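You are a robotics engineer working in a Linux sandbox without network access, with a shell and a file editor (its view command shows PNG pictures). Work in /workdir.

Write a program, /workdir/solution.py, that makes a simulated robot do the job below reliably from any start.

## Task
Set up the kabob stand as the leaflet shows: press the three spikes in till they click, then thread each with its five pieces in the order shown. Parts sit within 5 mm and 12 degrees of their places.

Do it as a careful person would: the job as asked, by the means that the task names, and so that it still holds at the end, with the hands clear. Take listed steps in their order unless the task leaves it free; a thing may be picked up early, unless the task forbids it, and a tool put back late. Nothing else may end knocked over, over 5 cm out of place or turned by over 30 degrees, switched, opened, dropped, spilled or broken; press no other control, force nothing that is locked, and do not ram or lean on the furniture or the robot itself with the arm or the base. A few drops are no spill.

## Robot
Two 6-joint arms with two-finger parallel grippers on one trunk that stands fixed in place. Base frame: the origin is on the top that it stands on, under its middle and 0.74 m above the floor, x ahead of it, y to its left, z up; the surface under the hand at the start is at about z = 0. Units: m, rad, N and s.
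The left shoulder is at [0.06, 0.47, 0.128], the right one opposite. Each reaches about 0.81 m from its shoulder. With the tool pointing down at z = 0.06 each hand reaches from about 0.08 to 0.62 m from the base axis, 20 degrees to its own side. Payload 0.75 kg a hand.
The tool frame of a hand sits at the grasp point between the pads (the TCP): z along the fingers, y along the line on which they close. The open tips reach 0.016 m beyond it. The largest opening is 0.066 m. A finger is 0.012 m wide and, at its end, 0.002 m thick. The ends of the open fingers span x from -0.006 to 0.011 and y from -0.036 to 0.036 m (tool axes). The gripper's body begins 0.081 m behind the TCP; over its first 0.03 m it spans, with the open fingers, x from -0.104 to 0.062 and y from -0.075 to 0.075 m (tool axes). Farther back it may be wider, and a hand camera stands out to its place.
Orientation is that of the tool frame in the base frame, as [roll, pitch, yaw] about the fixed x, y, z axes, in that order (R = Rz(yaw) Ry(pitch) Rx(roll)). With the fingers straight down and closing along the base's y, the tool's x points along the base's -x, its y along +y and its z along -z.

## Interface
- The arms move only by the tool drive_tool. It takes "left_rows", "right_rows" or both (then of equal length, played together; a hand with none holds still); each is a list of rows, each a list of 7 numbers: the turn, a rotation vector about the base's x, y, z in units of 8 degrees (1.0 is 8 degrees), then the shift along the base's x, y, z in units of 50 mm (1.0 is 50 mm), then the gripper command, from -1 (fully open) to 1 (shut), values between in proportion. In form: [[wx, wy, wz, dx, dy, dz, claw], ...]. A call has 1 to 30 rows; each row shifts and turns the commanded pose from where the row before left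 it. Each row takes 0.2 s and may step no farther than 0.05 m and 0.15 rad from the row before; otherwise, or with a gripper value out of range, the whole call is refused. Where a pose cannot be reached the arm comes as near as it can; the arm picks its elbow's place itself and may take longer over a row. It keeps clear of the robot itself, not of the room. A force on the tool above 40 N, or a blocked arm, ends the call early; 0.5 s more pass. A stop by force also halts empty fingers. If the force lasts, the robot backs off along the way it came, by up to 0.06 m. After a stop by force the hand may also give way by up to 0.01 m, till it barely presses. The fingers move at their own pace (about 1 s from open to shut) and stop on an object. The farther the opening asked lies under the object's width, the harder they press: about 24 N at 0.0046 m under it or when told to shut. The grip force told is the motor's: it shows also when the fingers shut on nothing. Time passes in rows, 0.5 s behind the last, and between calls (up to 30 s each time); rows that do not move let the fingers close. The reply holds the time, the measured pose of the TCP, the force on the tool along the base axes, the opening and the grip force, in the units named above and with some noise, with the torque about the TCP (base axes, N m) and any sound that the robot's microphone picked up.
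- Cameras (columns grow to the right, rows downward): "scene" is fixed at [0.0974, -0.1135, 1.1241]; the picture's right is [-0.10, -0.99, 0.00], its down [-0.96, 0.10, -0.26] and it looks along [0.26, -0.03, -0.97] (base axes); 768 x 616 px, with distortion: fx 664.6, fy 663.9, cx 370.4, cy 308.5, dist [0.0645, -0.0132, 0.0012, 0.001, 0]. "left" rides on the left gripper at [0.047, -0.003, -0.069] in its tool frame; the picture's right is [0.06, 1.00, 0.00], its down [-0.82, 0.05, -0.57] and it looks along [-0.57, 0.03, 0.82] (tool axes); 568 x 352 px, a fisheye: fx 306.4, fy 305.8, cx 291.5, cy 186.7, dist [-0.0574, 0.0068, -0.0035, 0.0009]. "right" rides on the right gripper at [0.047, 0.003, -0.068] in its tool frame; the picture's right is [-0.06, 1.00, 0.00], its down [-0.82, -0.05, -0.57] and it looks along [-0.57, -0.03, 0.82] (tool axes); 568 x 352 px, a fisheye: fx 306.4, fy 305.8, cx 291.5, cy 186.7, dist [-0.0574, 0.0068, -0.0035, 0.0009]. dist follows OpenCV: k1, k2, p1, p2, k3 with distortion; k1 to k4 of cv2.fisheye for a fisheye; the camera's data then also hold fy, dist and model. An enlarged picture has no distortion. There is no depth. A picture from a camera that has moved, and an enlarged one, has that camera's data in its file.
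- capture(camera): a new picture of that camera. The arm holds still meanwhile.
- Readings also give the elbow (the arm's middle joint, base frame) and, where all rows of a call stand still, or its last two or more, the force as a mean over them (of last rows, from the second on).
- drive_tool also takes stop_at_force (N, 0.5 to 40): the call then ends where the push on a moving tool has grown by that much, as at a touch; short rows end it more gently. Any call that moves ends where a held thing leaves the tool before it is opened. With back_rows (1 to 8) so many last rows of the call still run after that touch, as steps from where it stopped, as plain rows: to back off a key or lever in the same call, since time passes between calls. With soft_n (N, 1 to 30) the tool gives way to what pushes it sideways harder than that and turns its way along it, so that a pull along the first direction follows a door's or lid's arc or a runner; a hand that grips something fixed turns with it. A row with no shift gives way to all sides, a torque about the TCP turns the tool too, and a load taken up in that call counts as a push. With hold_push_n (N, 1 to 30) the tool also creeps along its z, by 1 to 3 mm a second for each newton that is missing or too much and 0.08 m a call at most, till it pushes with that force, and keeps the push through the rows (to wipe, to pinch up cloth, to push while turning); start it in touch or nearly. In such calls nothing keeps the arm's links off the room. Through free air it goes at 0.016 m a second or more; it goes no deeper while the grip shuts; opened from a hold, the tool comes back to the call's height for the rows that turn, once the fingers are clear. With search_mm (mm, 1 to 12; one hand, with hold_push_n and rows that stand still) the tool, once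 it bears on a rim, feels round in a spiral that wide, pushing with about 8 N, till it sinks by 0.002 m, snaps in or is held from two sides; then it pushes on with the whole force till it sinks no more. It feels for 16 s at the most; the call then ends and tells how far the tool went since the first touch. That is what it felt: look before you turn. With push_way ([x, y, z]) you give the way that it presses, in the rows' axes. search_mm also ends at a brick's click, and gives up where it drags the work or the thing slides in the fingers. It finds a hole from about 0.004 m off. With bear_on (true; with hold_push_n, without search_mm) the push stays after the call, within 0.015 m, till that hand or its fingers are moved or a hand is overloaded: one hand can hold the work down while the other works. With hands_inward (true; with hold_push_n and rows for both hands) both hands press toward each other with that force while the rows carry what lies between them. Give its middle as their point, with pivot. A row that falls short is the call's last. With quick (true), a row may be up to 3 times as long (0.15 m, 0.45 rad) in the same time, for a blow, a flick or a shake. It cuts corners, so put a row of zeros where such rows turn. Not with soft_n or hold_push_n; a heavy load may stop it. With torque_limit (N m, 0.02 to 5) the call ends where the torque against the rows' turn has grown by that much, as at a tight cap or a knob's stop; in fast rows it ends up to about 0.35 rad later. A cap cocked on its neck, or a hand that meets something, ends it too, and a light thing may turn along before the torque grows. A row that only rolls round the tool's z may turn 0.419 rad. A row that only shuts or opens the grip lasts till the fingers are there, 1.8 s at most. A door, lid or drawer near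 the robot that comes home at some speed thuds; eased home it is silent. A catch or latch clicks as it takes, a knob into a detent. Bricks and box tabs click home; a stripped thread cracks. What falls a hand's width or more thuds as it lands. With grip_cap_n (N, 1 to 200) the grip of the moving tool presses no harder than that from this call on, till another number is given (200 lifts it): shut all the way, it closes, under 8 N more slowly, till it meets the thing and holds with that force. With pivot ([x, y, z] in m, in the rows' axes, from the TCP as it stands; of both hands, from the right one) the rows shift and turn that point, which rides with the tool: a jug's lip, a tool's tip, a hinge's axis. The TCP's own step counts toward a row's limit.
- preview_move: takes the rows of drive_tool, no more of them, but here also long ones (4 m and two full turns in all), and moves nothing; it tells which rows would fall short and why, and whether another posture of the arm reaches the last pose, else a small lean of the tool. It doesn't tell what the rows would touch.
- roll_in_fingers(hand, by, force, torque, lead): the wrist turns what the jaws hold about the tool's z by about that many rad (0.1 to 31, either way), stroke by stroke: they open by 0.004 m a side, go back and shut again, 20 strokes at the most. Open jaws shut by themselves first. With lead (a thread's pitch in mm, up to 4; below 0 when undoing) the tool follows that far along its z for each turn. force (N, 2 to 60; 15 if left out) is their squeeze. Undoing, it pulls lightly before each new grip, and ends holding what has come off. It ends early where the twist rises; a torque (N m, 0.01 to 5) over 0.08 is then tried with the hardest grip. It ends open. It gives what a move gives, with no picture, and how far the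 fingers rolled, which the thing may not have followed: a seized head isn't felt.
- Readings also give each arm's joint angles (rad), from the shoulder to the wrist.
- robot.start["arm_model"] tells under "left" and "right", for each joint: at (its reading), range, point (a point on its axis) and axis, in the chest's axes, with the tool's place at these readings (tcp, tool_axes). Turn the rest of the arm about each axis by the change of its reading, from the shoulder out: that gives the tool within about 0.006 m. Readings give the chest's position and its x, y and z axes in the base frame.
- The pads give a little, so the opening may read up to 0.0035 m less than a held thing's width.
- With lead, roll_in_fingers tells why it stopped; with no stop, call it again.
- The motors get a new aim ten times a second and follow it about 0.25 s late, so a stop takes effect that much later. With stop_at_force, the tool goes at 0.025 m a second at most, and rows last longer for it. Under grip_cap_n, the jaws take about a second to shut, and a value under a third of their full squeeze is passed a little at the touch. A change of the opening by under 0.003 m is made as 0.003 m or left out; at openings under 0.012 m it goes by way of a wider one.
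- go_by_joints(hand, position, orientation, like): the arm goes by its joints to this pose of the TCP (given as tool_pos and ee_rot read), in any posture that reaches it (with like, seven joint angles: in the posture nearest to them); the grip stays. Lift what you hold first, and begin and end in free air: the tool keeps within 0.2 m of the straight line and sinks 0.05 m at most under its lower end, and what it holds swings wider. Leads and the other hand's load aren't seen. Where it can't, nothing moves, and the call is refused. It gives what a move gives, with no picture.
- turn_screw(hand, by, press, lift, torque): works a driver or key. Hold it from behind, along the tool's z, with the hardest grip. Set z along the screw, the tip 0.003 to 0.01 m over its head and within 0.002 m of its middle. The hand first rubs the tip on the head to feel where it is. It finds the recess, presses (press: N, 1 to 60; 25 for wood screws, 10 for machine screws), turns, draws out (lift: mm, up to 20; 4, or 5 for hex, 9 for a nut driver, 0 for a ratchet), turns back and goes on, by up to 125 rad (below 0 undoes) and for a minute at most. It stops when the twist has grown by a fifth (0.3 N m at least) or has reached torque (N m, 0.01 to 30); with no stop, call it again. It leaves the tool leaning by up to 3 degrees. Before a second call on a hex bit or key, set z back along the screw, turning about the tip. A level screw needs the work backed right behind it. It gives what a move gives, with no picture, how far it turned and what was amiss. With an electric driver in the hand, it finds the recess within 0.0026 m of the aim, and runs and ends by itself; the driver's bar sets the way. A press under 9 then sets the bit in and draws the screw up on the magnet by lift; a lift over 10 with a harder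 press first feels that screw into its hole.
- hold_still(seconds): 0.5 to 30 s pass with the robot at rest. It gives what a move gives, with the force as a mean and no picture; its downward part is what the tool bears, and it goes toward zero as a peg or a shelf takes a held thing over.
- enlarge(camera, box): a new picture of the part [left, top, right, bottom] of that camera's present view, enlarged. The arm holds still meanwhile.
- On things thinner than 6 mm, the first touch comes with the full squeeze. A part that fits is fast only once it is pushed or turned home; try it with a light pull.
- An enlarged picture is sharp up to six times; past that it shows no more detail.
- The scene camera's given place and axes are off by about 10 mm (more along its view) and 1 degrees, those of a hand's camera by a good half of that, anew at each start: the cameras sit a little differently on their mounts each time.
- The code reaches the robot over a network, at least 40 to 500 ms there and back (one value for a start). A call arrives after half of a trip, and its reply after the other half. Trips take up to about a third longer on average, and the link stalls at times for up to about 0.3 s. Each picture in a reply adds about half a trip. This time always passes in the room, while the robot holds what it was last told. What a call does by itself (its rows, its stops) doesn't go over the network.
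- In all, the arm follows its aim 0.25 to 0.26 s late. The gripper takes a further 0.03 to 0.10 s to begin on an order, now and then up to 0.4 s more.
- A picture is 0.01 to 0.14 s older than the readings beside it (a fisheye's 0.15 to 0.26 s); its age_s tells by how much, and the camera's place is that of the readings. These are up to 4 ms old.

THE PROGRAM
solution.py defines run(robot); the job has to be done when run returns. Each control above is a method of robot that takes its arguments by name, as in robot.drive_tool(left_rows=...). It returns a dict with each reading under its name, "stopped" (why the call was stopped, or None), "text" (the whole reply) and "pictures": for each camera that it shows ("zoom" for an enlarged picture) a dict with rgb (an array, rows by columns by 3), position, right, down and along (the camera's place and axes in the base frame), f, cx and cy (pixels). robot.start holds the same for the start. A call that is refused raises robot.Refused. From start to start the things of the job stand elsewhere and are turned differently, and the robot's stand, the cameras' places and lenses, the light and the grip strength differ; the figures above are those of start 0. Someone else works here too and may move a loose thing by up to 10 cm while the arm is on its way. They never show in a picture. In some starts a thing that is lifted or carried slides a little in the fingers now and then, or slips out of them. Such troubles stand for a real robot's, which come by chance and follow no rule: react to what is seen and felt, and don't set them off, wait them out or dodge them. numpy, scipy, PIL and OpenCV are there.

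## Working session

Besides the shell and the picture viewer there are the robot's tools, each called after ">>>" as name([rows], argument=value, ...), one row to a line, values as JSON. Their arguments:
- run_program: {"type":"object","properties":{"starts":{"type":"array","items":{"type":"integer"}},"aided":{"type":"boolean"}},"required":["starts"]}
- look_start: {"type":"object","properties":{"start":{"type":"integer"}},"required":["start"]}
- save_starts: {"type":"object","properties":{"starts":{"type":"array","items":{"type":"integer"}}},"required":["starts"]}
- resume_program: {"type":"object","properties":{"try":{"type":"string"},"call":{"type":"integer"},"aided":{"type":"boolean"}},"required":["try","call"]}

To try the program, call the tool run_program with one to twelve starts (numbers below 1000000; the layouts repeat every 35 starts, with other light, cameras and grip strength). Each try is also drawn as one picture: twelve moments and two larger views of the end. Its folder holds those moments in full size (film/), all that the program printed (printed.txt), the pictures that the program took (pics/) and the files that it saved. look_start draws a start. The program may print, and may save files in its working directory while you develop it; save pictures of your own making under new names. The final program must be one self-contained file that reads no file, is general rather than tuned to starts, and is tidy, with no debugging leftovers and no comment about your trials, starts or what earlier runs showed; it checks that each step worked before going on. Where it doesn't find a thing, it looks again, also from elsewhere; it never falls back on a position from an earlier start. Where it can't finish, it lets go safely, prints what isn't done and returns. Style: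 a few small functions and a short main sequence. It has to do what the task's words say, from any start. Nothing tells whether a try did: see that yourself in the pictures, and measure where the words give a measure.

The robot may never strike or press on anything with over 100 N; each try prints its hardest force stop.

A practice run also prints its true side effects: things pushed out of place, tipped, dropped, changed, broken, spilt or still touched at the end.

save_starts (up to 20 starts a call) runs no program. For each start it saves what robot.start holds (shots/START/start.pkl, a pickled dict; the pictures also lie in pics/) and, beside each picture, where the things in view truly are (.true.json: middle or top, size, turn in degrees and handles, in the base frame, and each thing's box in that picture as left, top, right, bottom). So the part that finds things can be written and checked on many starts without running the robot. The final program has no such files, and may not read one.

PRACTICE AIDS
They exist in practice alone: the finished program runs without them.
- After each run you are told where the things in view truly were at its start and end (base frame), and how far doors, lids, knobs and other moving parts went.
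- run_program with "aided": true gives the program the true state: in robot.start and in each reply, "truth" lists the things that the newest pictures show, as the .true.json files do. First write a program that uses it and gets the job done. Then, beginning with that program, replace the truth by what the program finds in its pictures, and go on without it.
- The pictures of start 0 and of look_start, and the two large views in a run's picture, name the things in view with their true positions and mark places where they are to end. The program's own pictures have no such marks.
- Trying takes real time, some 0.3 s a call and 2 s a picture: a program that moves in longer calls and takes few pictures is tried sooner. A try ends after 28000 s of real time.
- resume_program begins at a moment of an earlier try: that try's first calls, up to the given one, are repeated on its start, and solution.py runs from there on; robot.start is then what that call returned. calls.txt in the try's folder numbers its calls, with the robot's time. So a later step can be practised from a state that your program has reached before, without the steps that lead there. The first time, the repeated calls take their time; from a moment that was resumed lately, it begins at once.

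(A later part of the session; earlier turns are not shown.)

```bash
cd /workdir && cat src/25_spike.py src/26_pieces.py src/27_leaflet.py src/30_arm.py
```

```text
def round_edges(view, T, profile, count):
    """Points on the two flanks of a turned part with this (z, radius) profile, and their normals."""
    side = unit(np.cross(UP, at(inv(T), view.T[:3, 3])))
    z = np.linspace(profile[0][0], profile[-1][0], count)
    radius = np.interp(z, *np.transpose(profile))
    points, normals = [], []
    for way in (side, -side):
        flank = np.outer(z, UP) + np.outer(radius, way)
        q = view.pixels(at(T, flank))
        normal = unit(np.gradient(q, axis=0)) @ [[0, -1], [1, 0]]
        points.append(flank)
        normals.append(normal * np.sign((normal * (view.pixels(at(T, flank + 0.001 * way)) - q)).sum()))
    return np.concatenate(points), np.concatenate(normals)


def tip_edges(view, T, start=SPIKE_LENGTH - 0.045):
    """A spike's frame lies on top of its collar."""
    shaft = [(start, SHAFT_R), (SPIKE_LENGTH - 0.012, SHAFT_R)]
    point = [(SPIKE_LENGTH - 0.009, 0.75 * SHAFT_R), (SPIKE_LENGTH - 0.002, 0.2 * SHAFT_R)]
    return [(view, view.hue, 0.12, *round_edges(view, T, *part)) for part in ((shaft, 30), (point, 6))]


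def spike_edges(view, T):
    collars = circle(COLLAR_R), np.r_[circle(COLLAR_R), circle(COLLAR_R, -0.003)]
    return [(view, view.hue, 0.12, *outline(view, T, collar, 40)) for collar in collars] + tip_edges(view, T, 0.008)


def fit_spike(view, T, search=0.005):
    starts = [moved(T, view.T[:3, :3] @ shift) for shift in lattice((2 * search, 2 * search, 0), 0.005)]
    return max((fit(lambda T: spike_edges(view, T), start, [0.005] * 3 + [0.04] * 3, (0.003, 0.002, 0.001))
                for start in starts), key=lambda found: found[1])


def fit_tip(views, T):
    """How far a standing spike's tip lies from where it was expected, and the agreement."""
    found, agreement = max((fit(lambda T: sum((tip_edges(view, T) for view in views), []), moved(T, shift),
                                [0.005, 0.005, 0.003] + [0.002] * 3, (0.003, 0.002, 0.001))
                            for shift in lattice((0.016, 0.016, 0), 0.004)), key=lambda found: found[1])
    return at(found, SPIKE_LENGTH * UP) - at(T, SPIKE_LENGTH * UP), agreement




def wheel(radius, height):
    return np.r_[circle(radius, height / 2), circle(radius, -height / 2)]


def ball(radius, height):
    return np.concatenate([circle(np.sqrt(radius ** 2 - z ** 2), z, 32) for z in np.linspace(-0.5, 0.5, 11) * height])


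BODY = {"zucchini": wheel(0.021, 0.02), "onion": wheel(0.02, 0.017), "meatball": ball(0.019, 0.032),
        "tomato": ball(0.0175, 0.029), "paneer": lattice((0.029, 0.029, 0.025), 1)}
BALLS = ("meatball", "tomato")
SQUASH = (1.055, 0.87, 1.055)  # a meatball's shape in the grip, along the tool's axes
# per kind: typical colours (see colours()) relative to the worktop, each with its spread; pale ones bleach in bright light
TINTS = {"zucchini": [(-0.24, -0.2, 0.3, 0.09, 0.17, 0.55), (-0.45, -0.35, -0.8, 0.12, 0.2, 0.6),
                      (-0.32, 0.1, 0.72, 0.05, 0.15, 0.3)],
         "onion": [(-0.1, 0.43, 0.3, 0.09, 0.08, 0.5), (0.4, 0.6, -0.8, 0.25, 0.15, 0.6),
                   (-0.22, 0.5, 0.72, 0.08, 0.07, 0.3)],
         "meatball": [(0.28, 0.19, -0.25, 0.13, 0.11, 0.5)],
         "tomato": [(0.05, -0.9, -0.2, 0.13, 0.35, 0.7), (-0.2, -0.35, 0.45, 0.09, 0.2, 0.3)],
         "paneer": [(-0.22, 0.23, 0.5, 0.06, 0.08, 0.4), (-0.14, 0.12, 0.25, 0.045, 0.05, 0.3),
                    (-0.29, 0.37, 0.7, 0.05, 0.06, 0.3)],
         "paper": [(-0.22, 0.25, 0.3, 0.08, 0.1, 0.5), (-0.29, 0.37, 0.7, 0.05, 0.06, 0.3)]}


def half_height(kind):
    return BODY[kind][:, 2].max()


def likeness(hue, kind):
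    hue = np.maximum(hue, np.float32([-9, -0.9, -9]))
    return np.max([np.exp(-0.35 * (((hue - t[:3]) / t[3:]) ** 2).sum(-1)) for t in np.float32(TINTS[kind])], 0)


def blobs(view, kind, middle, half):
    """Places on the table where a patch of a piece's size has its colour."""
    cell = 0.0025
    points = grid(np.r_[middle[:2], half_height(kind) + 0.007], half, cell)
    seen = np.float32(view.shows(points) & (unit(view.T[:3, 3] - points)[..., 2] > 0.55))
    like = likeness(sample(view.hue, view.pixels(points)), kind) * seen
    inner, outer = (ring_mean(like, *ring, cell) / np.maximum(ring_mean(seen, *ring, cell), 0.7)
                    for ring in ((0, 0.016), (0.028, 0.036)))
    score = inner - outer
    peaks = (score == cv2.dilate(score, np.ones((15, 15)))) & (score > 0.15) & (ring_mean(seen, 0, 0.022, cell) > 0.7)
    return points[peaks][np.argsort(-score[peaks])[:6]]


def piece_edges(view, kind, T, squash=np.eye(3)):
    """A piece's outline and the outlines of its flat faces that the camera sees."""
    body, eye = BODY[kind], at(inv(T), view.T[:3, 3])
    parts = [(body, 60)]
    for axis in {"paneer": (0, 1, 2), "zucchini": (2,), "onion": (2,)}.get(kind, ()):
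        end = body[:, axis].max() * np.sign(eye[axis])
        if abs(unit(eye - np.eye(3)[axis] * end)[axis]) > 0.2 and abs(eye[axis]) > abs(end):
            parts.append((body[np.isclose(body[:, axis], end)], 24))
    if kind == "meatball":
        return [(view, view.hue[..., 0] + view.hue[..., 1], 0.12, *outline(view, T, body @ T[:3, :3].T @ squash @ T[:3, :3], 60))]
    return [(view, view.edgy, 0.1, *outline(view, T, *part)) for part in parts]


def hole_darkness(view, kind, place, attitudes, squash=np.eye(3)):
    """For each attitude, how much darker than its rim the near end of the hole shows in green light."""
    facing = attitudes[:, :, 2] @ unit(view.T[:3, 3] - place)
    rings = np.r_[circle(0.001, 0, 8), circle(0.0025, 0, 16), circle(0.0075, 0, 24)] + half_height(kind) * UP
    rings = rings - np.outer(facing ** 2, np.arange(48) < 24)[..., None] * 0.003 * (kind in BALLS) * UP
    points = place + rings @ attitudes.transpose(0, 2, 1) @ squash * np.sign(facing)[:, None, None]
    light = sample(view.hue, view.pixels(points)) @ [-1 / 3, -1 / 3, 1]
    darkness = np.percentile(light[:, 24:], 25, axis=1) - np.sort(light[:, :24])[:, 6:].mean(1)
    return darkness * (abs(facing) > 0.35) * (view.shows(points).mean(1) > 0.7)


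def spread_axes(count):
    """Attitudes whose z axes are spread evenly over the upper half of a sphere."""
    return np.array([turn(level(2.4 * i) * np.arccos(1 - i / count)) for i in range(count)])


def fit_piece(view, kind, start, spread=(0.015, 0.3), reaches=(0.006, 0.004, 0.002, 0.001)):
    """A piece's pose near a first guess, and how well that agrees with the picture (0 to 1)."""
    T, share = fit(lambda T: piece_edges(view, kind, T), start, np.repeat(spread, 3), reaches)
    inside = np.array([view.pixels(at(T, BODY[kind][::len(BODY[kind]) // 8 + 1] * s)) for s in (0.4, 0.6, 0.8)])
    return T, share * min(likeness(sample(view.hue, inside), kind).mean() / 0.25, 1)


def best_fit(view, kind, starts, **options):
    def merit(found):
        T, agreement = found
        darkness = hole_darkness(view, kind, T[:3, 3], T[None, :3, :3])[0]
        return agreement + 0.3 * np.clip(darkness, 0, 0.4) + 0.04 * (abs(T[2, 2]) > 0.99)

    return max((fit_piece(view, kind, start, **options) for start in starts), key=merit)


def upright_guesses(view, kind, place):
    yaws = (0, 0.5, 1) if kind == "paneer" else (0,)
    ray = view.pixels(place)
    return [pose(view.on_level(ray, half_height(kind) + z), turn(UP * a)) for a in yaws for z in (0, 0.012)]


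def turn_to_hole(view, kind, T):
    """A ball's pose with its axis through the darkest spot, and how dark that is."""
    attitudes = spread_axes(1500)
    darkness = hole_darkness(view, kind, T[:3, 3], attitudes)
    return pose(T[:3, 3], attitudes[darkness.argmax()]), darkness.max()


def pose_of_piece(view, kind, place):
    """Search for the way a piece lies; gives its pose and its agreement with the picture."""
    T, agreement = best_fit(view, kind, upright_guesses(view, kind, place))
    if agreement < 0.9:
        turned = [pose(T[:3, 3], R @ turn(UP * a)) for R in spread_axes(16) for a in (0, 0.8)[:1 + (kind == "paneer")]]
        T, agreement = best_fit(view, kind, turned + upright_guesses(view, kind, T[:3, 3]))
    if kind == "paneer":
        return best_fit(view, kind, [pose(T[:3, 3], np.roll(T[:3, :3], k, 1)) for k in range(3)])
    return T, agreement


def leaflet_points(place, across, up):
    """Points of the leaflet that stands at (x, y, turn), given along its foot and up its slope."""
    slope = level(place[2]) * np.sin(LEAFLET_LEAN) + UP * np.cos(LEAFLET_LEAN)
    return np.r_[place[:2], 0] + np.outer(across, level(place[2] + np.pi / 2)) + np.outer(up, slope)


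def find_leaflet(views, pan):
    """The place at which the leaflet's outline has paper inside it and none outside."""
    s, half = np.linspace(-1, 1, 9), LEAFLET_SIZE[0] / 2
    up = (s + 1.1) * 0.35 * LEAFLET_SIZE[1]
    borders = [(np.r_[s * (half - 0.02), [half + d] * 9, [-half - d] * 9], np.r_[[-d] * 9, up, up]) for d in (-0.006, 0.008)]
    paper = [likeness(view.hue, "paper") for view in views]
    places = grid(np.r_[pan[0] + 0.2, pan[1], 0], 0.25, 0.005)[20:80].reshape(-1, 1, 3)
    best = (-1, None)
    for angle in np.radians(np.arange(-15, 16, 3)):
        inner, outer = (places + leaflet_points([0, 0, angle], *border) for border in borders)
        score = sum(((sample(image, view.pixels(inner)) - sample(image, view.pixels(outer)))
                     * view.shows(inner) * view.shows(outer)).mean(1) for view, image in zip(views, paper))
        best = max(best, (score.max(), np.r_[places[score.argmax(), 0, :2], angle]), key=lambda b: b[0])
    return best[1]



# ---------------------------------------------------------------- the arms

FINGER = np.array([[0.007, -0.001, 0.017], [-0.007, -0.001, 0.017], [0.007, 0.003, 0.017], [-0.017, -0.001, -0.05],
                   [0.02, -0.001, -0.05], [0.02, 0.04, -0.05], [0.02, 0.06, -0.07], [-0.02, -0.001, -0.08]])


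class Arm:
    """One arm, moved and read in true poses: its readings are mended by a fitted error model."""

    def __init__(self, robot, name):
        self.robot, self.name, self.opening, self.clicked = robot, name, OPEN, False
        self.model = robot.start["arm_model"][name]
        self.chest = np.array(robot.start["chest position"])
        self.shoulder = self.chest + self.model["point"][1]
        self.errors = np.zeros(12)  # six joint offsets, then the camera's shift and turn on its mount
        self.failed = []  # tool poses at which a step went wrong
        self.take(robot.start)
        self.lens = robot.start["pictures"][name]
        self.mount = inv(self.told) @ camera_pose(self.lens)
        self.woods = [wood_colour(self.lens["rgb"])]

    def take(self, reply):
        self.reply = reply
        self.clicked |= any(sound in reply["text"].partition("heard")[2] for sound in ("snap", "click"))
        self.width, self.force = reply[self.name + "_width"], np.array(reply[self.name + "_wrist_force"])
        self.force = np.array(reply.get(self.name + "_mean force", self.force))
        self.told = pose(reply[self.name + "_tool_pos"],
                         Rotation.from_euler("xyz", reply[self.name + "_ee_rot"]).as_matrix())
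        self.joints, T = [], np.eye(4)
        for j in (0, 1, 3, 4, 5, 6):
            point, axis = self.chest + self.model["point"][j], np.array(self.model["axis"][j])
            self.joints.append((at(T, point), T[:3, :3] @ axis))
            T = T @ hinge(point, axis * (reply[self.name + "_joint angles"][j] - self.model["at"][j]))

    def bend(self, joints):
        T = np.eye(4)
        for (point, axis), offset in zip(joints, self.errors):
            T = T @ hinge(point, axis * offset)
        return T

    def true_camera(self, joints, told):
        return self.bend(joints) @ told @ pose(self.errors[6:9], turn(self.errors[9:]))

    @property
    def tool(self):
        return self.bend(self.joints) @ self.told

    def enlarge(self, box):
        picture = self.robot.enlarge(camera=self.name, box=[float(b) for b in box])["pictures"]["zoom"]
        if box[2] - box[0] > 200 and self.told[2, 3] > 0.22 and self.width > 0.05:
            self.woods.append(wood_colour(picture["rgb"]))
        view = View(picture, np.median(self.woods[-5:], 0))
        view.joints = self.joints
        view.T = self.true_camera(self.joints, view.told)
        for side in (1, -1):
            view.hide(at(self.tool, (FINGER + [0, self.width / 2, 0]) * [1, side, 1]))
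        return view

    def look(self, points, margin):
        """An enlarged picture of these points and a margin (m) round them."""
        X = at(inv(self.true_camera(self.joints, self.told @ self.mount)), np.reshape(points, (-1, 3)))
        off_axis = np.arctan2(norm(X[:, :2], axis=1), X[:, 2])[:, None]
        q = unit(X[:, :2]) * off_axis * self.lens["f"] + [self.lens["cx"], self.lens["cy"]]
        size, pad = np.array(self.lens["rgb"].shape[1::-1]), margin / norm(X, axis=1)[:, None] * self.lens["f"]
        return self.enlarge(np.r_[np.clip((q - pad).min(0), 0, size - 40), np.clip((q + pad).max(0), 40, size)])

    def drive(self, path, pace=0.04, rest=0, **options):
        """Step through these poses, at most `pace` a row. Gives the reason if the robot stopped early."""
        bend, claw = self.bend(self.joints)[:3, :3], float(np.clip(1 - 2 * self.opening / OPEN, -1, 1))
        rows, last = [], self.tool
        for T in path:
            shift, spin, last = T[:3, 3] - last[:3, 3], turn_between(last, T) @ bend, T
            n = int(max(norm(shift) / pace, norm(spin) / min(0.14, 5 * pace))) + 1
            rows += [[*map(float, np.r_[spin / np.radians(8), shift / 0.05] / n), claw]] * n
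        rows += [[0.0] * 6 + [claw]] * rest
        for k in range(0, len(rows), 30):
            self.take(self.robot.drive_tool(**{self.name + "_rows": rows[k:k + 30]}, **options))
            if self.reply["stopped"]:
                return self.reply["stopped"]
        return None

    def unload(self):
        """Give way until the tool presses no harder than the joints' friction tells."""
        for _ in range(4):
            if self.force[2] > 4 or norm(self.force) > 9:
                self.drive([moved(self.tool, self.force * [0.0004, 0.0004, 0.0008])], 0.015, rest=2)

    def settle(self, T, within=0.001, tries=6):
        """Close in on a pose, sideways above all; friction holds the arm back, so it takes some goes."""
        for _ in range(tries):
            miss = norm((T - self.tool)[:3, 3] * [1, 1, min(0.15 + 100 * within, 1)])
            if miss < within and norm(turn_between(self.tool, T)) < 0.012 + 3 * within or self.drive([T], 0.02):
                return

    def lower(self, T, step):
        """Come straight down to a pose in corrected steps. False where something holds the hand up."""
        lost = 0.0
        while lost < 0.06:
            height = self.tool[2, 3]
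            left = height - T[2, 3]
            if left < 0.001 + 0.06 * min(step, 0.025):
                return True
            down = min(step, left, max(0.7 * left, 0.4 * step))
            stopped = self.drive([moved(T, UP * (left - down))], 0.015)
            short = down - (height - self.tool[2, 3])
            lost += short
            if stopped or self.force[2] > (6 if short > 0.5 * down else 10):
                break
        self.unload()
        return False

    def grip(self, opening, cap=None):
        self.opening = opening
        self.drive([], rest=3 if cap else 1, **({"grip_cap_n": cap} if cap else {}))

    def forearm(self, T):
        """Where elbow and wrist are with the tool at a pose."""
        wrist = at(T, [0, 0, -HAND_LENGTH]) - self.shoulder
        rise = np.arctan2(wrist[2], norm(wrist[:2])) + np.arccos(min(norm(wrist) / (2 * LINK), 1))
        return self.shoulder + [LINK * (level(bearing(wrist)) * np.cos(rise) + UP * np.sin(rise)), wrist]

    def leeway(self, T):
        """How far (m, roughly) a pose lies within what reach, wrist joints and the room behind the elbow allow."""
        elbow, wrist = self.forearm(T) - self.shoulder
        way, along = level(bearing(wrist)), unit(wrist - elbow)
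        sticks_out = (0.98 * elbow @ way - 0.2 * elbow[2]) * way[1] * np.sign(self.shoulder[1])
        x, y, z = along @ T[:3, :3]
        bend, roll = np.arccos(np.clip(z, -1, 1)), abs(np.arctan2(y, -x))
        return min(REACH - norm(wrist), 0.1 - sticks_out, 0.2 * (2.1 - bend), 0.2 * max(2.7 - roll, 0.3 - bend),
                   wrist @ level(bearing(T[:3, 3] - self.shoulder)) - 0.1)

    def polar(self, T):
        d = T[:3, 3] - self.shoulder
        heading, tilt, roll = angles_of(T)
        return np.array([bearing(d), norm(d[:2]), T[2, 3], wrap(heading - bearing(d)), tilt, roll])

    def from_polar(self, x):
        """The pose for polar values, shifted radially and if need be leant until the arm can take it."""
        for ease in np.arange(0, 1.1, 0.1):
            R = attitude(x[0] + x[3] * (1 - ease), x[4] + (0.4 - x[4]) * ease, x[5] * (1 - ease))
            for k in range(60 + int(200 * ease)):
                T = pose(self.shoulder * [1, 1, 0] + (x[1] + 0.002 * k * (-1) ** k) * level(x[0]) + x[2] * UP, R)
                if self.leeway(T) > 0:
                    return T
        raise Trouble(f"the {self.name} arm cannot take a pose")

    @property
    def safe_z(self):
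        return TRAVEL_Z + 0.025 * (self.opening == 0)

    def above(self, T):
        """The pose over T from which the hand may swing anywhere."""
        x = self.polar(T)
        x[1:3] = min(x[1], (TRAVEL_X - self.shoulder[0]) / max(np.cos(x[0]), 0.1)), max(x[2], self.safe_z)
        return self.from_polar(x)

    def swing(self, A, B):
        """Poses on an arc round the shoulder, from A to B."""
        a, b = self.polar(A), self.polar(B)
        n = int(np.max(abs(b - a) / [0.06, 0.035, 0.035, 0.07, 0.1, 0.1])) + 1
        return [self.from_polar(a + (b - a) * k / n) for k in range(1, n + 1)]

    def go(self, T, within=0.02):
        path = self.swing(self.tool, T)
        if self.drive(path, rest=1):
            raise Trouble(f"the {self.name} arm was stopped on its way: {self.reply['stopped']}")
        self.settle(path[-1], within, tries=4)
        if norm((path[-1] - self.tool)[:3, 3]) > 0.05 or norm(turn_between(self.tool, path[-1])) > 0.2:
            raise Trouble(f"the {self.name} arm does not get where it is sent")

    def rise(self):
        if self.tool[2, 3] < self.safe_z - 0.015:
            self.go(self.above(self.tool), 0.012)

    def travel(self, T, within=0.02):
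        self.rise()
        if T[2, 3] < self.safe_z - 0.015:
            self.go(self.above(T), 0.008)
        self.go(T, within)

    def park(self):
        rest = pose([0.25, 0.95 * self.shoulder[1], 0.28], attitude(0, 0))
        if norm((self.tool - rest)[:3, 3]) > 0.025:
            self.travel(rest)

    def face(self, target, swing=0.0, back=0.11, z=TRAVEL_Z, spin=0.0):
        """Go to a place from which the target lies in the free part of the camera's picture."""
        d = target - self.shoulder
        wish = np.array([min(norm(d[:2]), 0.62) - back, 0.5 * swing])
        places = product(np.arange(0.15, 0.53, 0.01), np.arange(-0.4, 0.41, 0.05))
        for radius, aside in sorted(places, key=lambda p: norm([p[0], 0.5 * p[1]] - wish)):
            place = self.shoulder * [1, 1, 0] + radius * level(bearing(d) + aside) + z * UP
            ahead = unit(target - place)
            side = unit(np.cross(level(bearing(d)), ahead))
            T = pose(place, np.c_[np.cross(side, ahead), side, ahead] @ turn(spin * UP) @ turn([0, 0.2, 0]))
            if self.leeway(T) > 0 and place[0] < TRAVEL_X and norm(place[:2]) > 0.17:
                return self.travel(T)
        raise Trouble(f"the {self.name} arm found no place to look from")


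def turn_to(arms, arm):
    """Clear the way for one arm."""
    for other in arms:
        if other is not arm:
            other.park()
    return arm
```

```bash
cd /workdir && cat src/40_calib.py src/50_table.py src/55_plan.py
```

```text
# ---------------------------------------------------------------- calibration

# per view: swing round the shoulder, distance drawn back, height, turn about the line of sight
CALIBRATION_VIEWS = [(0, 0.14, 0.27, 0), (0.25, 0.1, 0.24, 0.8), (0.3, 0.22, 0.3, -0.5), (0, 0.24, 0.24, 0.6),
                     (-0.25, 0.22, 0.3, 0.6), (-0.22, 0.1, 0.24, -0.8), (0, 0.0, 0.29, -0.6), (0, 0.0, 0.235, 0.7)]
FINGER_CORNERS = np.array([[0.006, -0.0335, FINGER_END], [0.006, 0.0335, FINGER_END]])


def socket_row(pan):
    """The three sockets, right to left, of a pan at (x, y, direction of its long side)."""
    return np.r_[pan[:2], SOCKET_Z] + np.outer([-1, 0, 1], level(pan[2])) * SOCKET_GAP


def row_pose(row):
    return np.r_[row.mean(0)[:2], bearing(row[2] - row[0])]


def finger_corners(arm, views):
    """Pixels of the two finger ends: they stay dark while the background changes."""
    light = cv2.GaussianBlur(np.sort([v.rgb.max(2) for v in views], 0)[-2], (0, 0), 1)
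    views[0].T = arm.mount @ pose(arm.errors[6:9], turn(arm.errors[9:]))
    corners, (y, x) = [], np.indices(light.shape)
    for (u, v), inward in zip(views[0].pixels(FINGER_CORNERS), (1, -1)):
        near = np.hypot(x - u, y - v) < 0.016 * views[0].scale(FINGER_CORNERS[0])
        dark = near & (light < np.percentile(light[near], [5, 60]).mean())
        labels = cv2.connectedComponents(cv2.morphologyEx(np.uint8(dark), cv2.MORPH_OPEN, np.ones((3, 3))))[1]
        finger = labels == np.bincount(labels[(labels > 0) & (y > v) & (inward * (x - u) < 0)], minlength=1).argmax()
        ahead = np.where(finger, 0.7 * inward * x - y, -np.inf)
        best = ahead > ahead.max() - 1.5
        corners.append([x[best].mean(), y[best].mean()])
    return np.array(corners)


def solve_errors(arm, sights, fingers, pan, pan_spread):
    """Fit the arm's error model and the pan's place to the sockets and finger ends that were seen."""
    spread = np.r_[[0.015] * 3, [0.04] * 3, [0.006] * 3, [0.008] * 3, pan_spread]

    def misses(x):
        arm.errors, out = x[:12], [x / spread * 0.4]
        for view, index, q in sights:
            view.T, socket = arm.true_camera(view.joints, view.told), socket_row(pan + x[12:])[index]
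            out.append((view.pixels(socket) - q) / view.scale(socket) * 1000)
        for view, q in fingers:
            view.T = arm.mount @ pose(x[6:9], turn(x[9:12]))
            out.append((view.pixels(FINGER_CORNERS) - q).ravel() / view.scale(FINGER_CORNERS[0]) * 2000)
        return np.concatenate(out)

    best = least_squares(misses, np.r_[arm.errors, 0, 0, 0], loss="soft_l1", f_scale=0.5, x_scale=spread)
    return pan + best.x[12:], abs(misses(best.x)[15:])


def calibrate(arm, pan, pan_spread):
    """Look at the sockets from several sides to learn the arm's errors; gives the pan's mended place."""
    sights, backgrounds, middle = [], [], socket_row(pan)[1]
    for where in CALIBRATION_VIEWS:
        arm.face(middle, *where)
        backgrounds.append(arm.enlarge([110, 90, 470, 250]))
        view = arm.look(socket_row(pan), 0.04 if sights else 0.09)
        row, score = find_row([view], middle, 0.2, socket_score, SOCKET_GAP, 0.006 if sights else 0.02)
        for index, near in enumerate(row if score > 0.1 else []):
            socket, share = fit_socket(view, near)
            if share > 0.7:
                sights.append((view, index, view.pixels(socket)))
        solve_errors(arm, sights, [], pan, pan_spread)
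    pan, miss = solve_errors(arm, sights, [(backgrounds[0], finger_corners(arm, backgrounds))], pan, pan_spread)
    dbg(arm.name, len(sights), np.degrees(arm.errors[:6]).round(1), (arm.errors[6:9] * 1000).round(1), np.degrees(arm.errors[9:]).round(1), 'miss', np.percentile(miss[:-4], [50, 80, 100]).round(2), miss[-4:].round(2), pan.round(4))
    if len(sights) < 10 or np.median(miss) > 1:
        raise Trouble(f"the {arm.name} arm could not be calibrated on the pan's sockets")
    return pan


def scene_view(robot, points=None, margin=0):
    """The fixed camera's whole view, or the part round some points."""
    lens = robot.start["pictures"]["scene"]
    size = np.array(lens["rgb"].shape[1::-1])
    box = np.r_[0, 0, size]
    if points is not None:
        X = at(inv(camera_pose(lens)), np.reshape(points, (-1, 3)))
        q, pad = X[:, :2] / X[:, 2:] * lens["f"] + [lens["cx"], lens["cy"]], margin * lens["f"] / X[:, 2].mean()
        box = np.r_[np.clip(q.min(0) - pad, 0, size - 60), np.clip(q.max(0) + pad, 60, size)]
    return View(robot.enlarge(camera="scene", box=[float(b) for b in box])["pictures"]["zoom"], wood_colour(lens["rgb"]))




# ---------------------------------------------------------------- what stands where

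OUTER, MIDDLE = ("zucchini", "meatball", "onion", "paneer", "tomato"), ("onion", "paneer", "tomato", "zucchini", "meatball")
LAYERS = (OUTER, MIDDLE, OUTER)  # per spike from the bottom up, as on the leaflet
CLOUD = {kind: np.r_[body[::3], body[::6] * [0.5, 0.5, 1], body[:96:3] * [1, 1, 0]] for kind, body in BODY.items()}
CLOUD["paneer"] = lattice(2 * BODY["paneer"][-1], 0.01)
CLOUD["spike"] = np.concatenate([circle(COLLAR_R, 0, 12)] + [circle(SHAFT_R, z, 4) for z in np.linspace(0, SPIKE_LENGTH, 19)])
# per view: direction inward from the shoulder, distance from it, lean of the hand
SURVEY_VIEWS = [(0.1, 0.2, -0.25), (1.1, 0.22, -0.25), (1.3, 0.28, 0.1), (1.1, 0.42, 0.35), (0.55, 0.42, 0.35),
                (0.7, 0.28, 0.1), (0, 0.28, 0.1), (0, 0.42, 0.35)]


class Thing:
    """A piece or a spike at its pose, with how clearly it was seen."""

    def __init__(self, kind, T, score=1.0):
        self.kind, self.T, self.score = kind, T, score
        self.seen_by, self.view, self.axis_known = None, None, True

    @property
    def place(self):
        return self.T[:3, 3]

    @property
    def cloud(self):
        return at(self.T, CLOUD[self.kind])


class Table:
    """The pan with what is on it, the loose things, and the fixtures that the hands keep clear of."""

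    def __init__(self, arms, pan):
        self.arms, self.pan = arms, pan
        self.stacks, self.pieces, self.spikes, self.spots = [[], [], []], [], [], []
        posts = [(np.zeros(3), 0.03, 0.4), (np.zeros(3), 0.06, 0.03)]
        posts += [(arm.shoulder * [1, 1, 0], *size) for arm in arms for size in ((0.105, 0.03), (0.075, 0.18))]
        self.fixtures = np.concatenate([foot + circle(radius, z, 32) for foot, radius, height in posts
                                        for z in np.arange(height, 0, -0.02)])

    def seat(self, index, layer):
        """Where the piece of this layer belongs; layer -1 is the spike."""
        heights = [2 * half_height(kind) for kind in LAYERS[index][:layer + 1]]
        z = SEATED_Z + sum(heights) - sum(heights[-1:]) / 2
        return pose(socket_row(self.pan)[index] + (z - SOCKET_Z) * UP, turn(self.pan[2] * UP))

    def stack(self, index):
        return [Thing(kind, self.seat(index, k - 1)) for k, kind in enumerate(self.stacks[index])]

    def obstacles(self, but=None):
        rim = lattice((*PAN_SIZE[:2], 0), 0.008)
        rim = rim[(abs(rim[:, :2]) > np.array(PAN_SIZE[:2]) / 2 - 0.01).any(1)]
        pan = [at(pose([*self.pan[:2], PAN_SIZE[2]], turn(self.pan[2] * UP)), rim)]
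        pan += [socket + circle(0.013, 0, 12) for socket in socket_row(self.pan)]
        things = self.pieces + self.spikes + [thing for index in range(3) for thing in self.stack(index)]
        return np.concatenate([self.fixtures] + pan + [thing.cloud for thing in things if thing is not but])

    def hide_stacks(self, view):
        for index in range(3):
            for thing in self.stack(index)[1:]:
                view.hide(thing.cloud)
        return view


def look_round(arms, shift=0.0):
    """Pictures of the whole table from both hands."""
    views = []
    for arm in arms:
        turn_to(arms, arm).grip(OPEN)
        for inward, radius, lean in SURVEY_VIEWS:
            way = -(inward + shift) * np.sign(arm.shoulder[1])
            arm.travel(arm.from_polar([way, radius + 0.1 * shift, 0.29, 0, lean, 0]))
            views.append(arm.enlarge([74, 0, 494, 190]))
    return views


def spot_pieces(view, kind, half):
    """Pieces of a kind in a picture, each as (agreement, pose)."""
    yaws = (0, 0.5, 1) if kind == "paneer" else (0,)
    found = [best_fit(view, kind, [pose(place, turn(UP * yaw)) for yaw in yaws], spread=(0.009, 0.2))
             for place in blobs(view, kind, view.on_level(np.array(view.free.shape[::-1]) / 2, 0), half)]
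    return [(agreement, pose(view.on_level(view.pixels(T[:3, 3]), half_height(kind) + 0.006), T[:3, :3]))
            for T, agreement in found]


def note_pieces(table, views, half=0.42):
    """Update the loose pieces: of each kind the clearest, as many as are not threaded yet."""
    found = [Thing(kind, T, agreement) for view in map(table.hide_stacks, views) for kind in BODY
             for agreement, T in spot_pieces(view, kind, half) if agreement > 0.3]
    for piece in table.pieces:
        piece.score *= 0.3 if any(view.shows(piece.cloud).all() for view in views) else 1
    found, table.pieces = found + table.pieces, []
    for piece in sorted(found, key=lambda p: -p.score):
        known = [p.kind for p in table.pieces] + sum(table.stacks, [])
        if known.count(piece.kind) < 3 and all(norm((piece.place - p.place)[:2]) > 0.03 for p in table.pieces):
            table.pieces.append(piece)


def note_fixtures(table, views):
    """Find the leaflet, the rack and its spikes."""
    face = lattice((*LEAFLET_SIZE, 0), 0.014) + [0, LEAFLET_SIZE[1] / 2, 0]
    leaflet = leaflet_points(find_leaflet(views, table.pan), face[:, 0], face[:, 1])
    row, score = find_row(views, np.array([0.15, table.pan[1], RACK_Z]), 0.55, collar_score, RACK_GAP, 0.004)
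    if score < 0.15:
        raise Trouble("the rack with the spikes is not seen")
    rack = at(pose(row.mean(0) - 0.003 * UP, turn(row_pose(row)[2] * UP)), lattice((0.21, 0.05, 0), 0.01))
    table.fixtures = np.r_[table.fixtures, leaflet, leaflet[::3] + [0.08, 0, 0], rack]
    table.spikes = [Thing("spike", pose(place)) for place in row]


def bare_spots(views):
    """Places between the two arms where the worktop itself shows."""
    spots = lattice((0.3, 0.48, 0), 0.03) + [0.27, 0, 0]
    discs = spots[:, None] + np.r_[circle(0.015, 0, 8), circle(0.035, 0, 16)]
    offs = []
    for view in views:
        off = (sample(colours(view.rgb), view.pixels(discs)) - wood_colour(view.rgb)) * [1, 1, 0.15]
        offs.append(np.where(view.shows(discs), norm(off, axis=2), 1))
    return spots[np.min(offs, 0).max(1) < 0.09]


# ---------------------------------------------------------------- choosing poses that touch nothing

# one half of the hand as boxes in tool axes (x, y, z from; x, y, z to); a finger's y counts from its pad
FINGER_BOXES = np.array([[-0.007, 0, 0, 0.007, 0.008, 0.016], [-0.011, 0, -0.02, 0.011, 0.017, 0],
                         [-0.018, 0, -0.05, 0.018, 0.032, -0.02], [-0.022, 0, -0.081, 0.022, 0.045, -0.05]])
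BODY_BOXES = np.array([[-0.04, 0, -0.16, 0.022, 0.075, -0.081], [-0.104, 0, -0.16, -0.02, 0.022, -0.104],
                       [0.02, 0, -0.11, 0.062, 0.015, -0.062], [-0.035, 0, -0.24, 0.035, 0.04, -0.16]])
BODY_CORNERS = np.array([corner for box in BODY_BOXES for corner in product(box[::3], (-box[4], box[4]), box[2::3])])
FINGER_TIP = np.array([0.006, 0, FINGER_END])
Plan = namedtuple("Plan", "cost arm tool frame direct")
MARGIN, LOW_CLUTTER, SIDE_WALL = 0.003, 0.022, 0.615


def opening_for(kind):
    return 0.024 if kind == "spike" else 2 * BODY[kind][:, 0].max() + 0.013


def hold_of(kind, lean, height=0.006):
    """The tool's pose in the frame of a thing that it holds; the finger tips stay above a piece's underside."""
    R = attitude(0, lean)
    if kind == "spike":
        return pose([0.003, 0, height] - R @ FINGER_TIP, R)
    T = pose(R @ [0, 0, -0.006], R)
    return moved(T, UP * max(0.003 - half_height(kind) - at(T, FINGER_TIP * [np.sign(lean), 1, 1])[2], 0))


def room(arm, T, opening, points):
    """The least gap, up to 15 mm, between the hand and forearm at a pose and anything else."""
    boxes = np.r_[FINGER_BOXES + np.tile([0, opening / 2, 0], 2), BODY_BOXES]
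    X = at(inv(T), points)
    X[:, 1] = abs(X[:, 1])
    X = X[(X[:, 1] < 0.095) & (abs(X[:, 0] + 0.02) < 0.1) & (X[:, 2] < 0.035)][:, None]
    hand = norm(np.maximum(np.maximum(boxes[:, :3] - X, X - boxes[:, 3:]), 0), axis=2).min(initial=0.015)
    elbow, wrist = arm.forearm(T)
    tall = points[points[:, 2] > 0.1] - wrist
    along = np.clip(tall @ (elbow - wrist) / LINK ** 2, 0, 0.7)
    forearm = norm(tall - np.outer(along, elbow - wrist), axis=1).min(initial=1) - 0.04
    corners = at(T, BODY_CORNERS)
    wall = max(SIDE_WALL, abs(T[1, 3]) + 0.065) - abs(corners[:, 1]).max()
    return min(hand, forearm, wall, corners[:, 2].min() - LOW_CLUTTER)


def ranked(arm, options, opening, points, top):
    """Of (cost, pose, ...) options, the best first, those to which the hand can come straight down from a height."""
    rated = []
    for cost, T, *rest in options:
        summit = moved(T, UP * max(top - T[2, 3], 0.06))
        leeway = min(arm.leeway(T), arm.leeway(summit))
        gap = room(arm, T, opening, points) if leeway > 0 else 0
        if gap > MARGIN:
            cost += 0.004 / gap + 0.004 / (leeway + 0.004) + 0.2 * arm.polar(T)[3] ** 2
            cost += 2 * sum(norm((T - F)[:3, 3]) < 0.02 and norm(turn_between(T, F)) < 0.3 for F in arm.failed)
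            rated.append((cost, T, summit, *rest))
    for cost, T, summit, *rest in sorted(rated, key=lambda r: r[0]):
        way = [moved(T, UP * z) for z in np.arange(0.015, summit[2, 3] - T[2, 3], 0.02)]
        if all(room(arm, P, opening, points) > MARGIN for P in way + arm.swing(summit, arm.above(summit))):
            yield cost, T, *rest


def best(arm, options, opening, points, top=0.0):
    return next(ranked(arm, options, opening, points, top), None)


def headings(kind, frame):
    """A thing's frame turned about its axis in all ways that look the same."""
    count = 4 if kind == "paneer" else 36
    return [frame @ pose(R=turn(UP * 2 * np.pi * k / count)) for k in range(count)]


def unevenness(view, G, opening, z):
    """How much the colour varies where the fingers come down: a rim or an edge may be there."""
    patch = lattice((0.024, 0.024, 0), 0.004) + [0, opening / 2 + 0.008, 0.008]
    spots = np.array([at(G, patch * [1, side, 1]) * [1, 1, 0] + z * UP for side in (1, -1)])
    seen = view.shows(spots)
    return sum(norm(hue[ok][:, :2].std(0)) if ok.sum() > 9 else 0.1 for hue, ok in zip(sample(view.hue, view.pixels(spots)), seen))


def grasps(thing, frame, hold):
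    """Options (cost, tool pose, the frame turned to suit) for taking a thing from above."""
    opening, floor = opening_for(thing.kind), thing.cloud[:, 2].min()
    tips = lattice((0.012, opening + 0.004, 0), 1) + FINGER_END * UP
    for way in (frame, frame @ pose(R=turn([np.pi, 0, 0])))[:1 if thing.kind == "spike" else 2]:
        for P in headings(thing.kind, way):
            G = P @ hold
            if G[2, 2] < -0.5 and abs(G[2, 1]) < 0.35:
                cost = 3 * abs(G[2, 1]) + (8 * unevenness(thing.view, G, opening, floor + 0.004) if thing.view else 0)
                yield cost, moved(G, UP * max(floor + 0.003 - at(G, tips)[:, 2].min(), 0)), P


def plan_take(table, arm, thing, frame, hold):
    top = thing.place[2] + SPIKE_LENGTH + 0.03 if thing.kind == "spike" else 0
    return best(arm, grasps(thing, frame, hold), opening_for(thing.kind), table.obstacles(thing), top)


def plan_put(table, arm, thing, seats, hold):
    """The best (cost, tool pose, seat) at which to let a thing go; a piece may slide the last bit."""
    drops = (0,) if thing.kind == "spike" else (0.002, 0.01, 0.018, 0.028, 0.04)
    options = [(40 * drop, moved(P @ hold, drop * UP), P) for P in seats for drop in drops]
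    return best(arm, options, opening_for(thing.kind), table.obstacles(thing), SEATED_Z + SPIKE_LENGTH + (0.03 if thing.kind == "spike" else 0.055))


def plan_puts(table, thing, seat):
    """All (cost, arm, hold) with which a thing could be brought home to its seat."""
    spike, found = thing.kind == "spike", []
    for arm, lean in product(table.arms, (0.72, 0.8, 0.9, 1.0) if spike else (0.35, 0.44, 0.52, 0.6, 0.7, 0.82, 0.96)):
        put = plan_put(table, arm, thing, headings(thing.kind, seat), hold_of(thing.kind, lean, 0.002))
        for height in ((0.007, 0.02) if spike else (0,)) if put else ():
            found.append((put[0] + 20 * height + abs(lean - (0.8 if spike else 0.48)), arm, hold_of(thing.kind, lean, height)))
    return sorted(found, key=lambda f: f[0])


def plan_direct(table, thing, puts):
    """The best plan for taking a thing so that it can go straight to its seat."""
    plans = []
    for cost, arm, hold in puts:
        take = plan_take(table, arm, thing, thing.T, hold) if all(cost + 0.5 < plan.cost for plan in plans) else None
        if take:
            plans.append(Plan(cost + take[0], arm, *take[1:], True))
    return min(plans, key=lambda plan: plan.cost, default=None)


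def resting_frame(piece):
    """The frame whose z stays up when a piece is set down elsewhere."""
    if piece.T[2, 2] < 0.7 and piece.kind in BALLS:
        return pose(piece.place)
    ways = [piece.T @ pose(R=turn(level(a * np.pi / 2) * np.pi / 2)) for a in range(4 * (piece.kind == "paneer"))]
    return max(ways + [piece.T], key=lambda T: T[2, 2])


def plan_set_down(table, piece, plan, puts):
    """A tool pose that sets a piece, taken by this plan, on the worktop such that one of the puts can follow."""
    arm, points, options, H = plan.arm, table.obstacles(piece), [], inv(plan.tool) @ piece.T
    for spot in table.spots:
        gap = norm((points - spot)[:, :2], axis=1).min()
        for angle in np.arange(-1.2, 1.3, 0.4) + bearing(spot - arm.shoulder) if gap > 0.04 else ():
            T = pose(spot, turn(angle * UP)) @ inv(plan.frame) @ plan.tool
            options.append((0.05 / gap + 3 * abs(spot[1] - table.pan[1]), moved(T, -UP * at(T @ H, CLOUD[piece.kind])[:, 2].min())))
    for _, T in islice(ranked(arm, options, opening_for(piece.kind), points, 0), 40):
        if not piece.axis_known or plan_direct(table, Thing(piece.kind, T @ H), puts):
            return T
    return None


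def plan_relay(table, piece, puts):
    """The best plan for taking a piece to a better place on the worktop."""
    takes = [(arm, lean, plan_take(table, arm, piece, resting_frame(piece), hold_of(piece.kind, lean)))
             for arm in table.arms for lean in (0.2, 0.35, 0.52, 0.7, 0.0, -0.25, -0.5)]
    plans = sorted([Plan(take[0] + 0.5 * abs(lean - 0.25), arm, *take[1:], False) for arm, lean, take in takes if take],
                   key=lambda plan: plan.cost)
    return next((plan for plan in plans if plan_set_down(table, piece, plan, puts) is not None), None)


def plan_piece(table, piece, puts):
    return piece.axis_known and plan_direct(table, piece, puts) or plan_relay(table, piece, puts)


def plan_spike(table, index):
    """(plan, spike, socket): straight to the socket if an arm reaches both, else to a free one on the way."""
    sockets = socket_row(table.pan)
    standing = [[spike for spike in table.spikes if norm((spike.place - socket)[:2]) < 0.02] for socket in sockets]
    for goal in sorted(range(3), key=lambda k: abs(k - index)):
        if goal == index or not table.stacks[goal] and not standing[goal]:
            puts = plan_puts(table, table.spikes[0], table.seat(goal, -1))
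            plans = [(plan_direct(table, spike, puts), spike, goal) for spike in standing[goal] or table.spikes]
            if any(plan for plan, _, _ in plans):
                return min((p for p in plans if p[0]), key=lambda p: p[0].cost - 5 * (p[1] in sum(standing, [])))
    raise Trouble("no arm can bring a spike to the pan")
```

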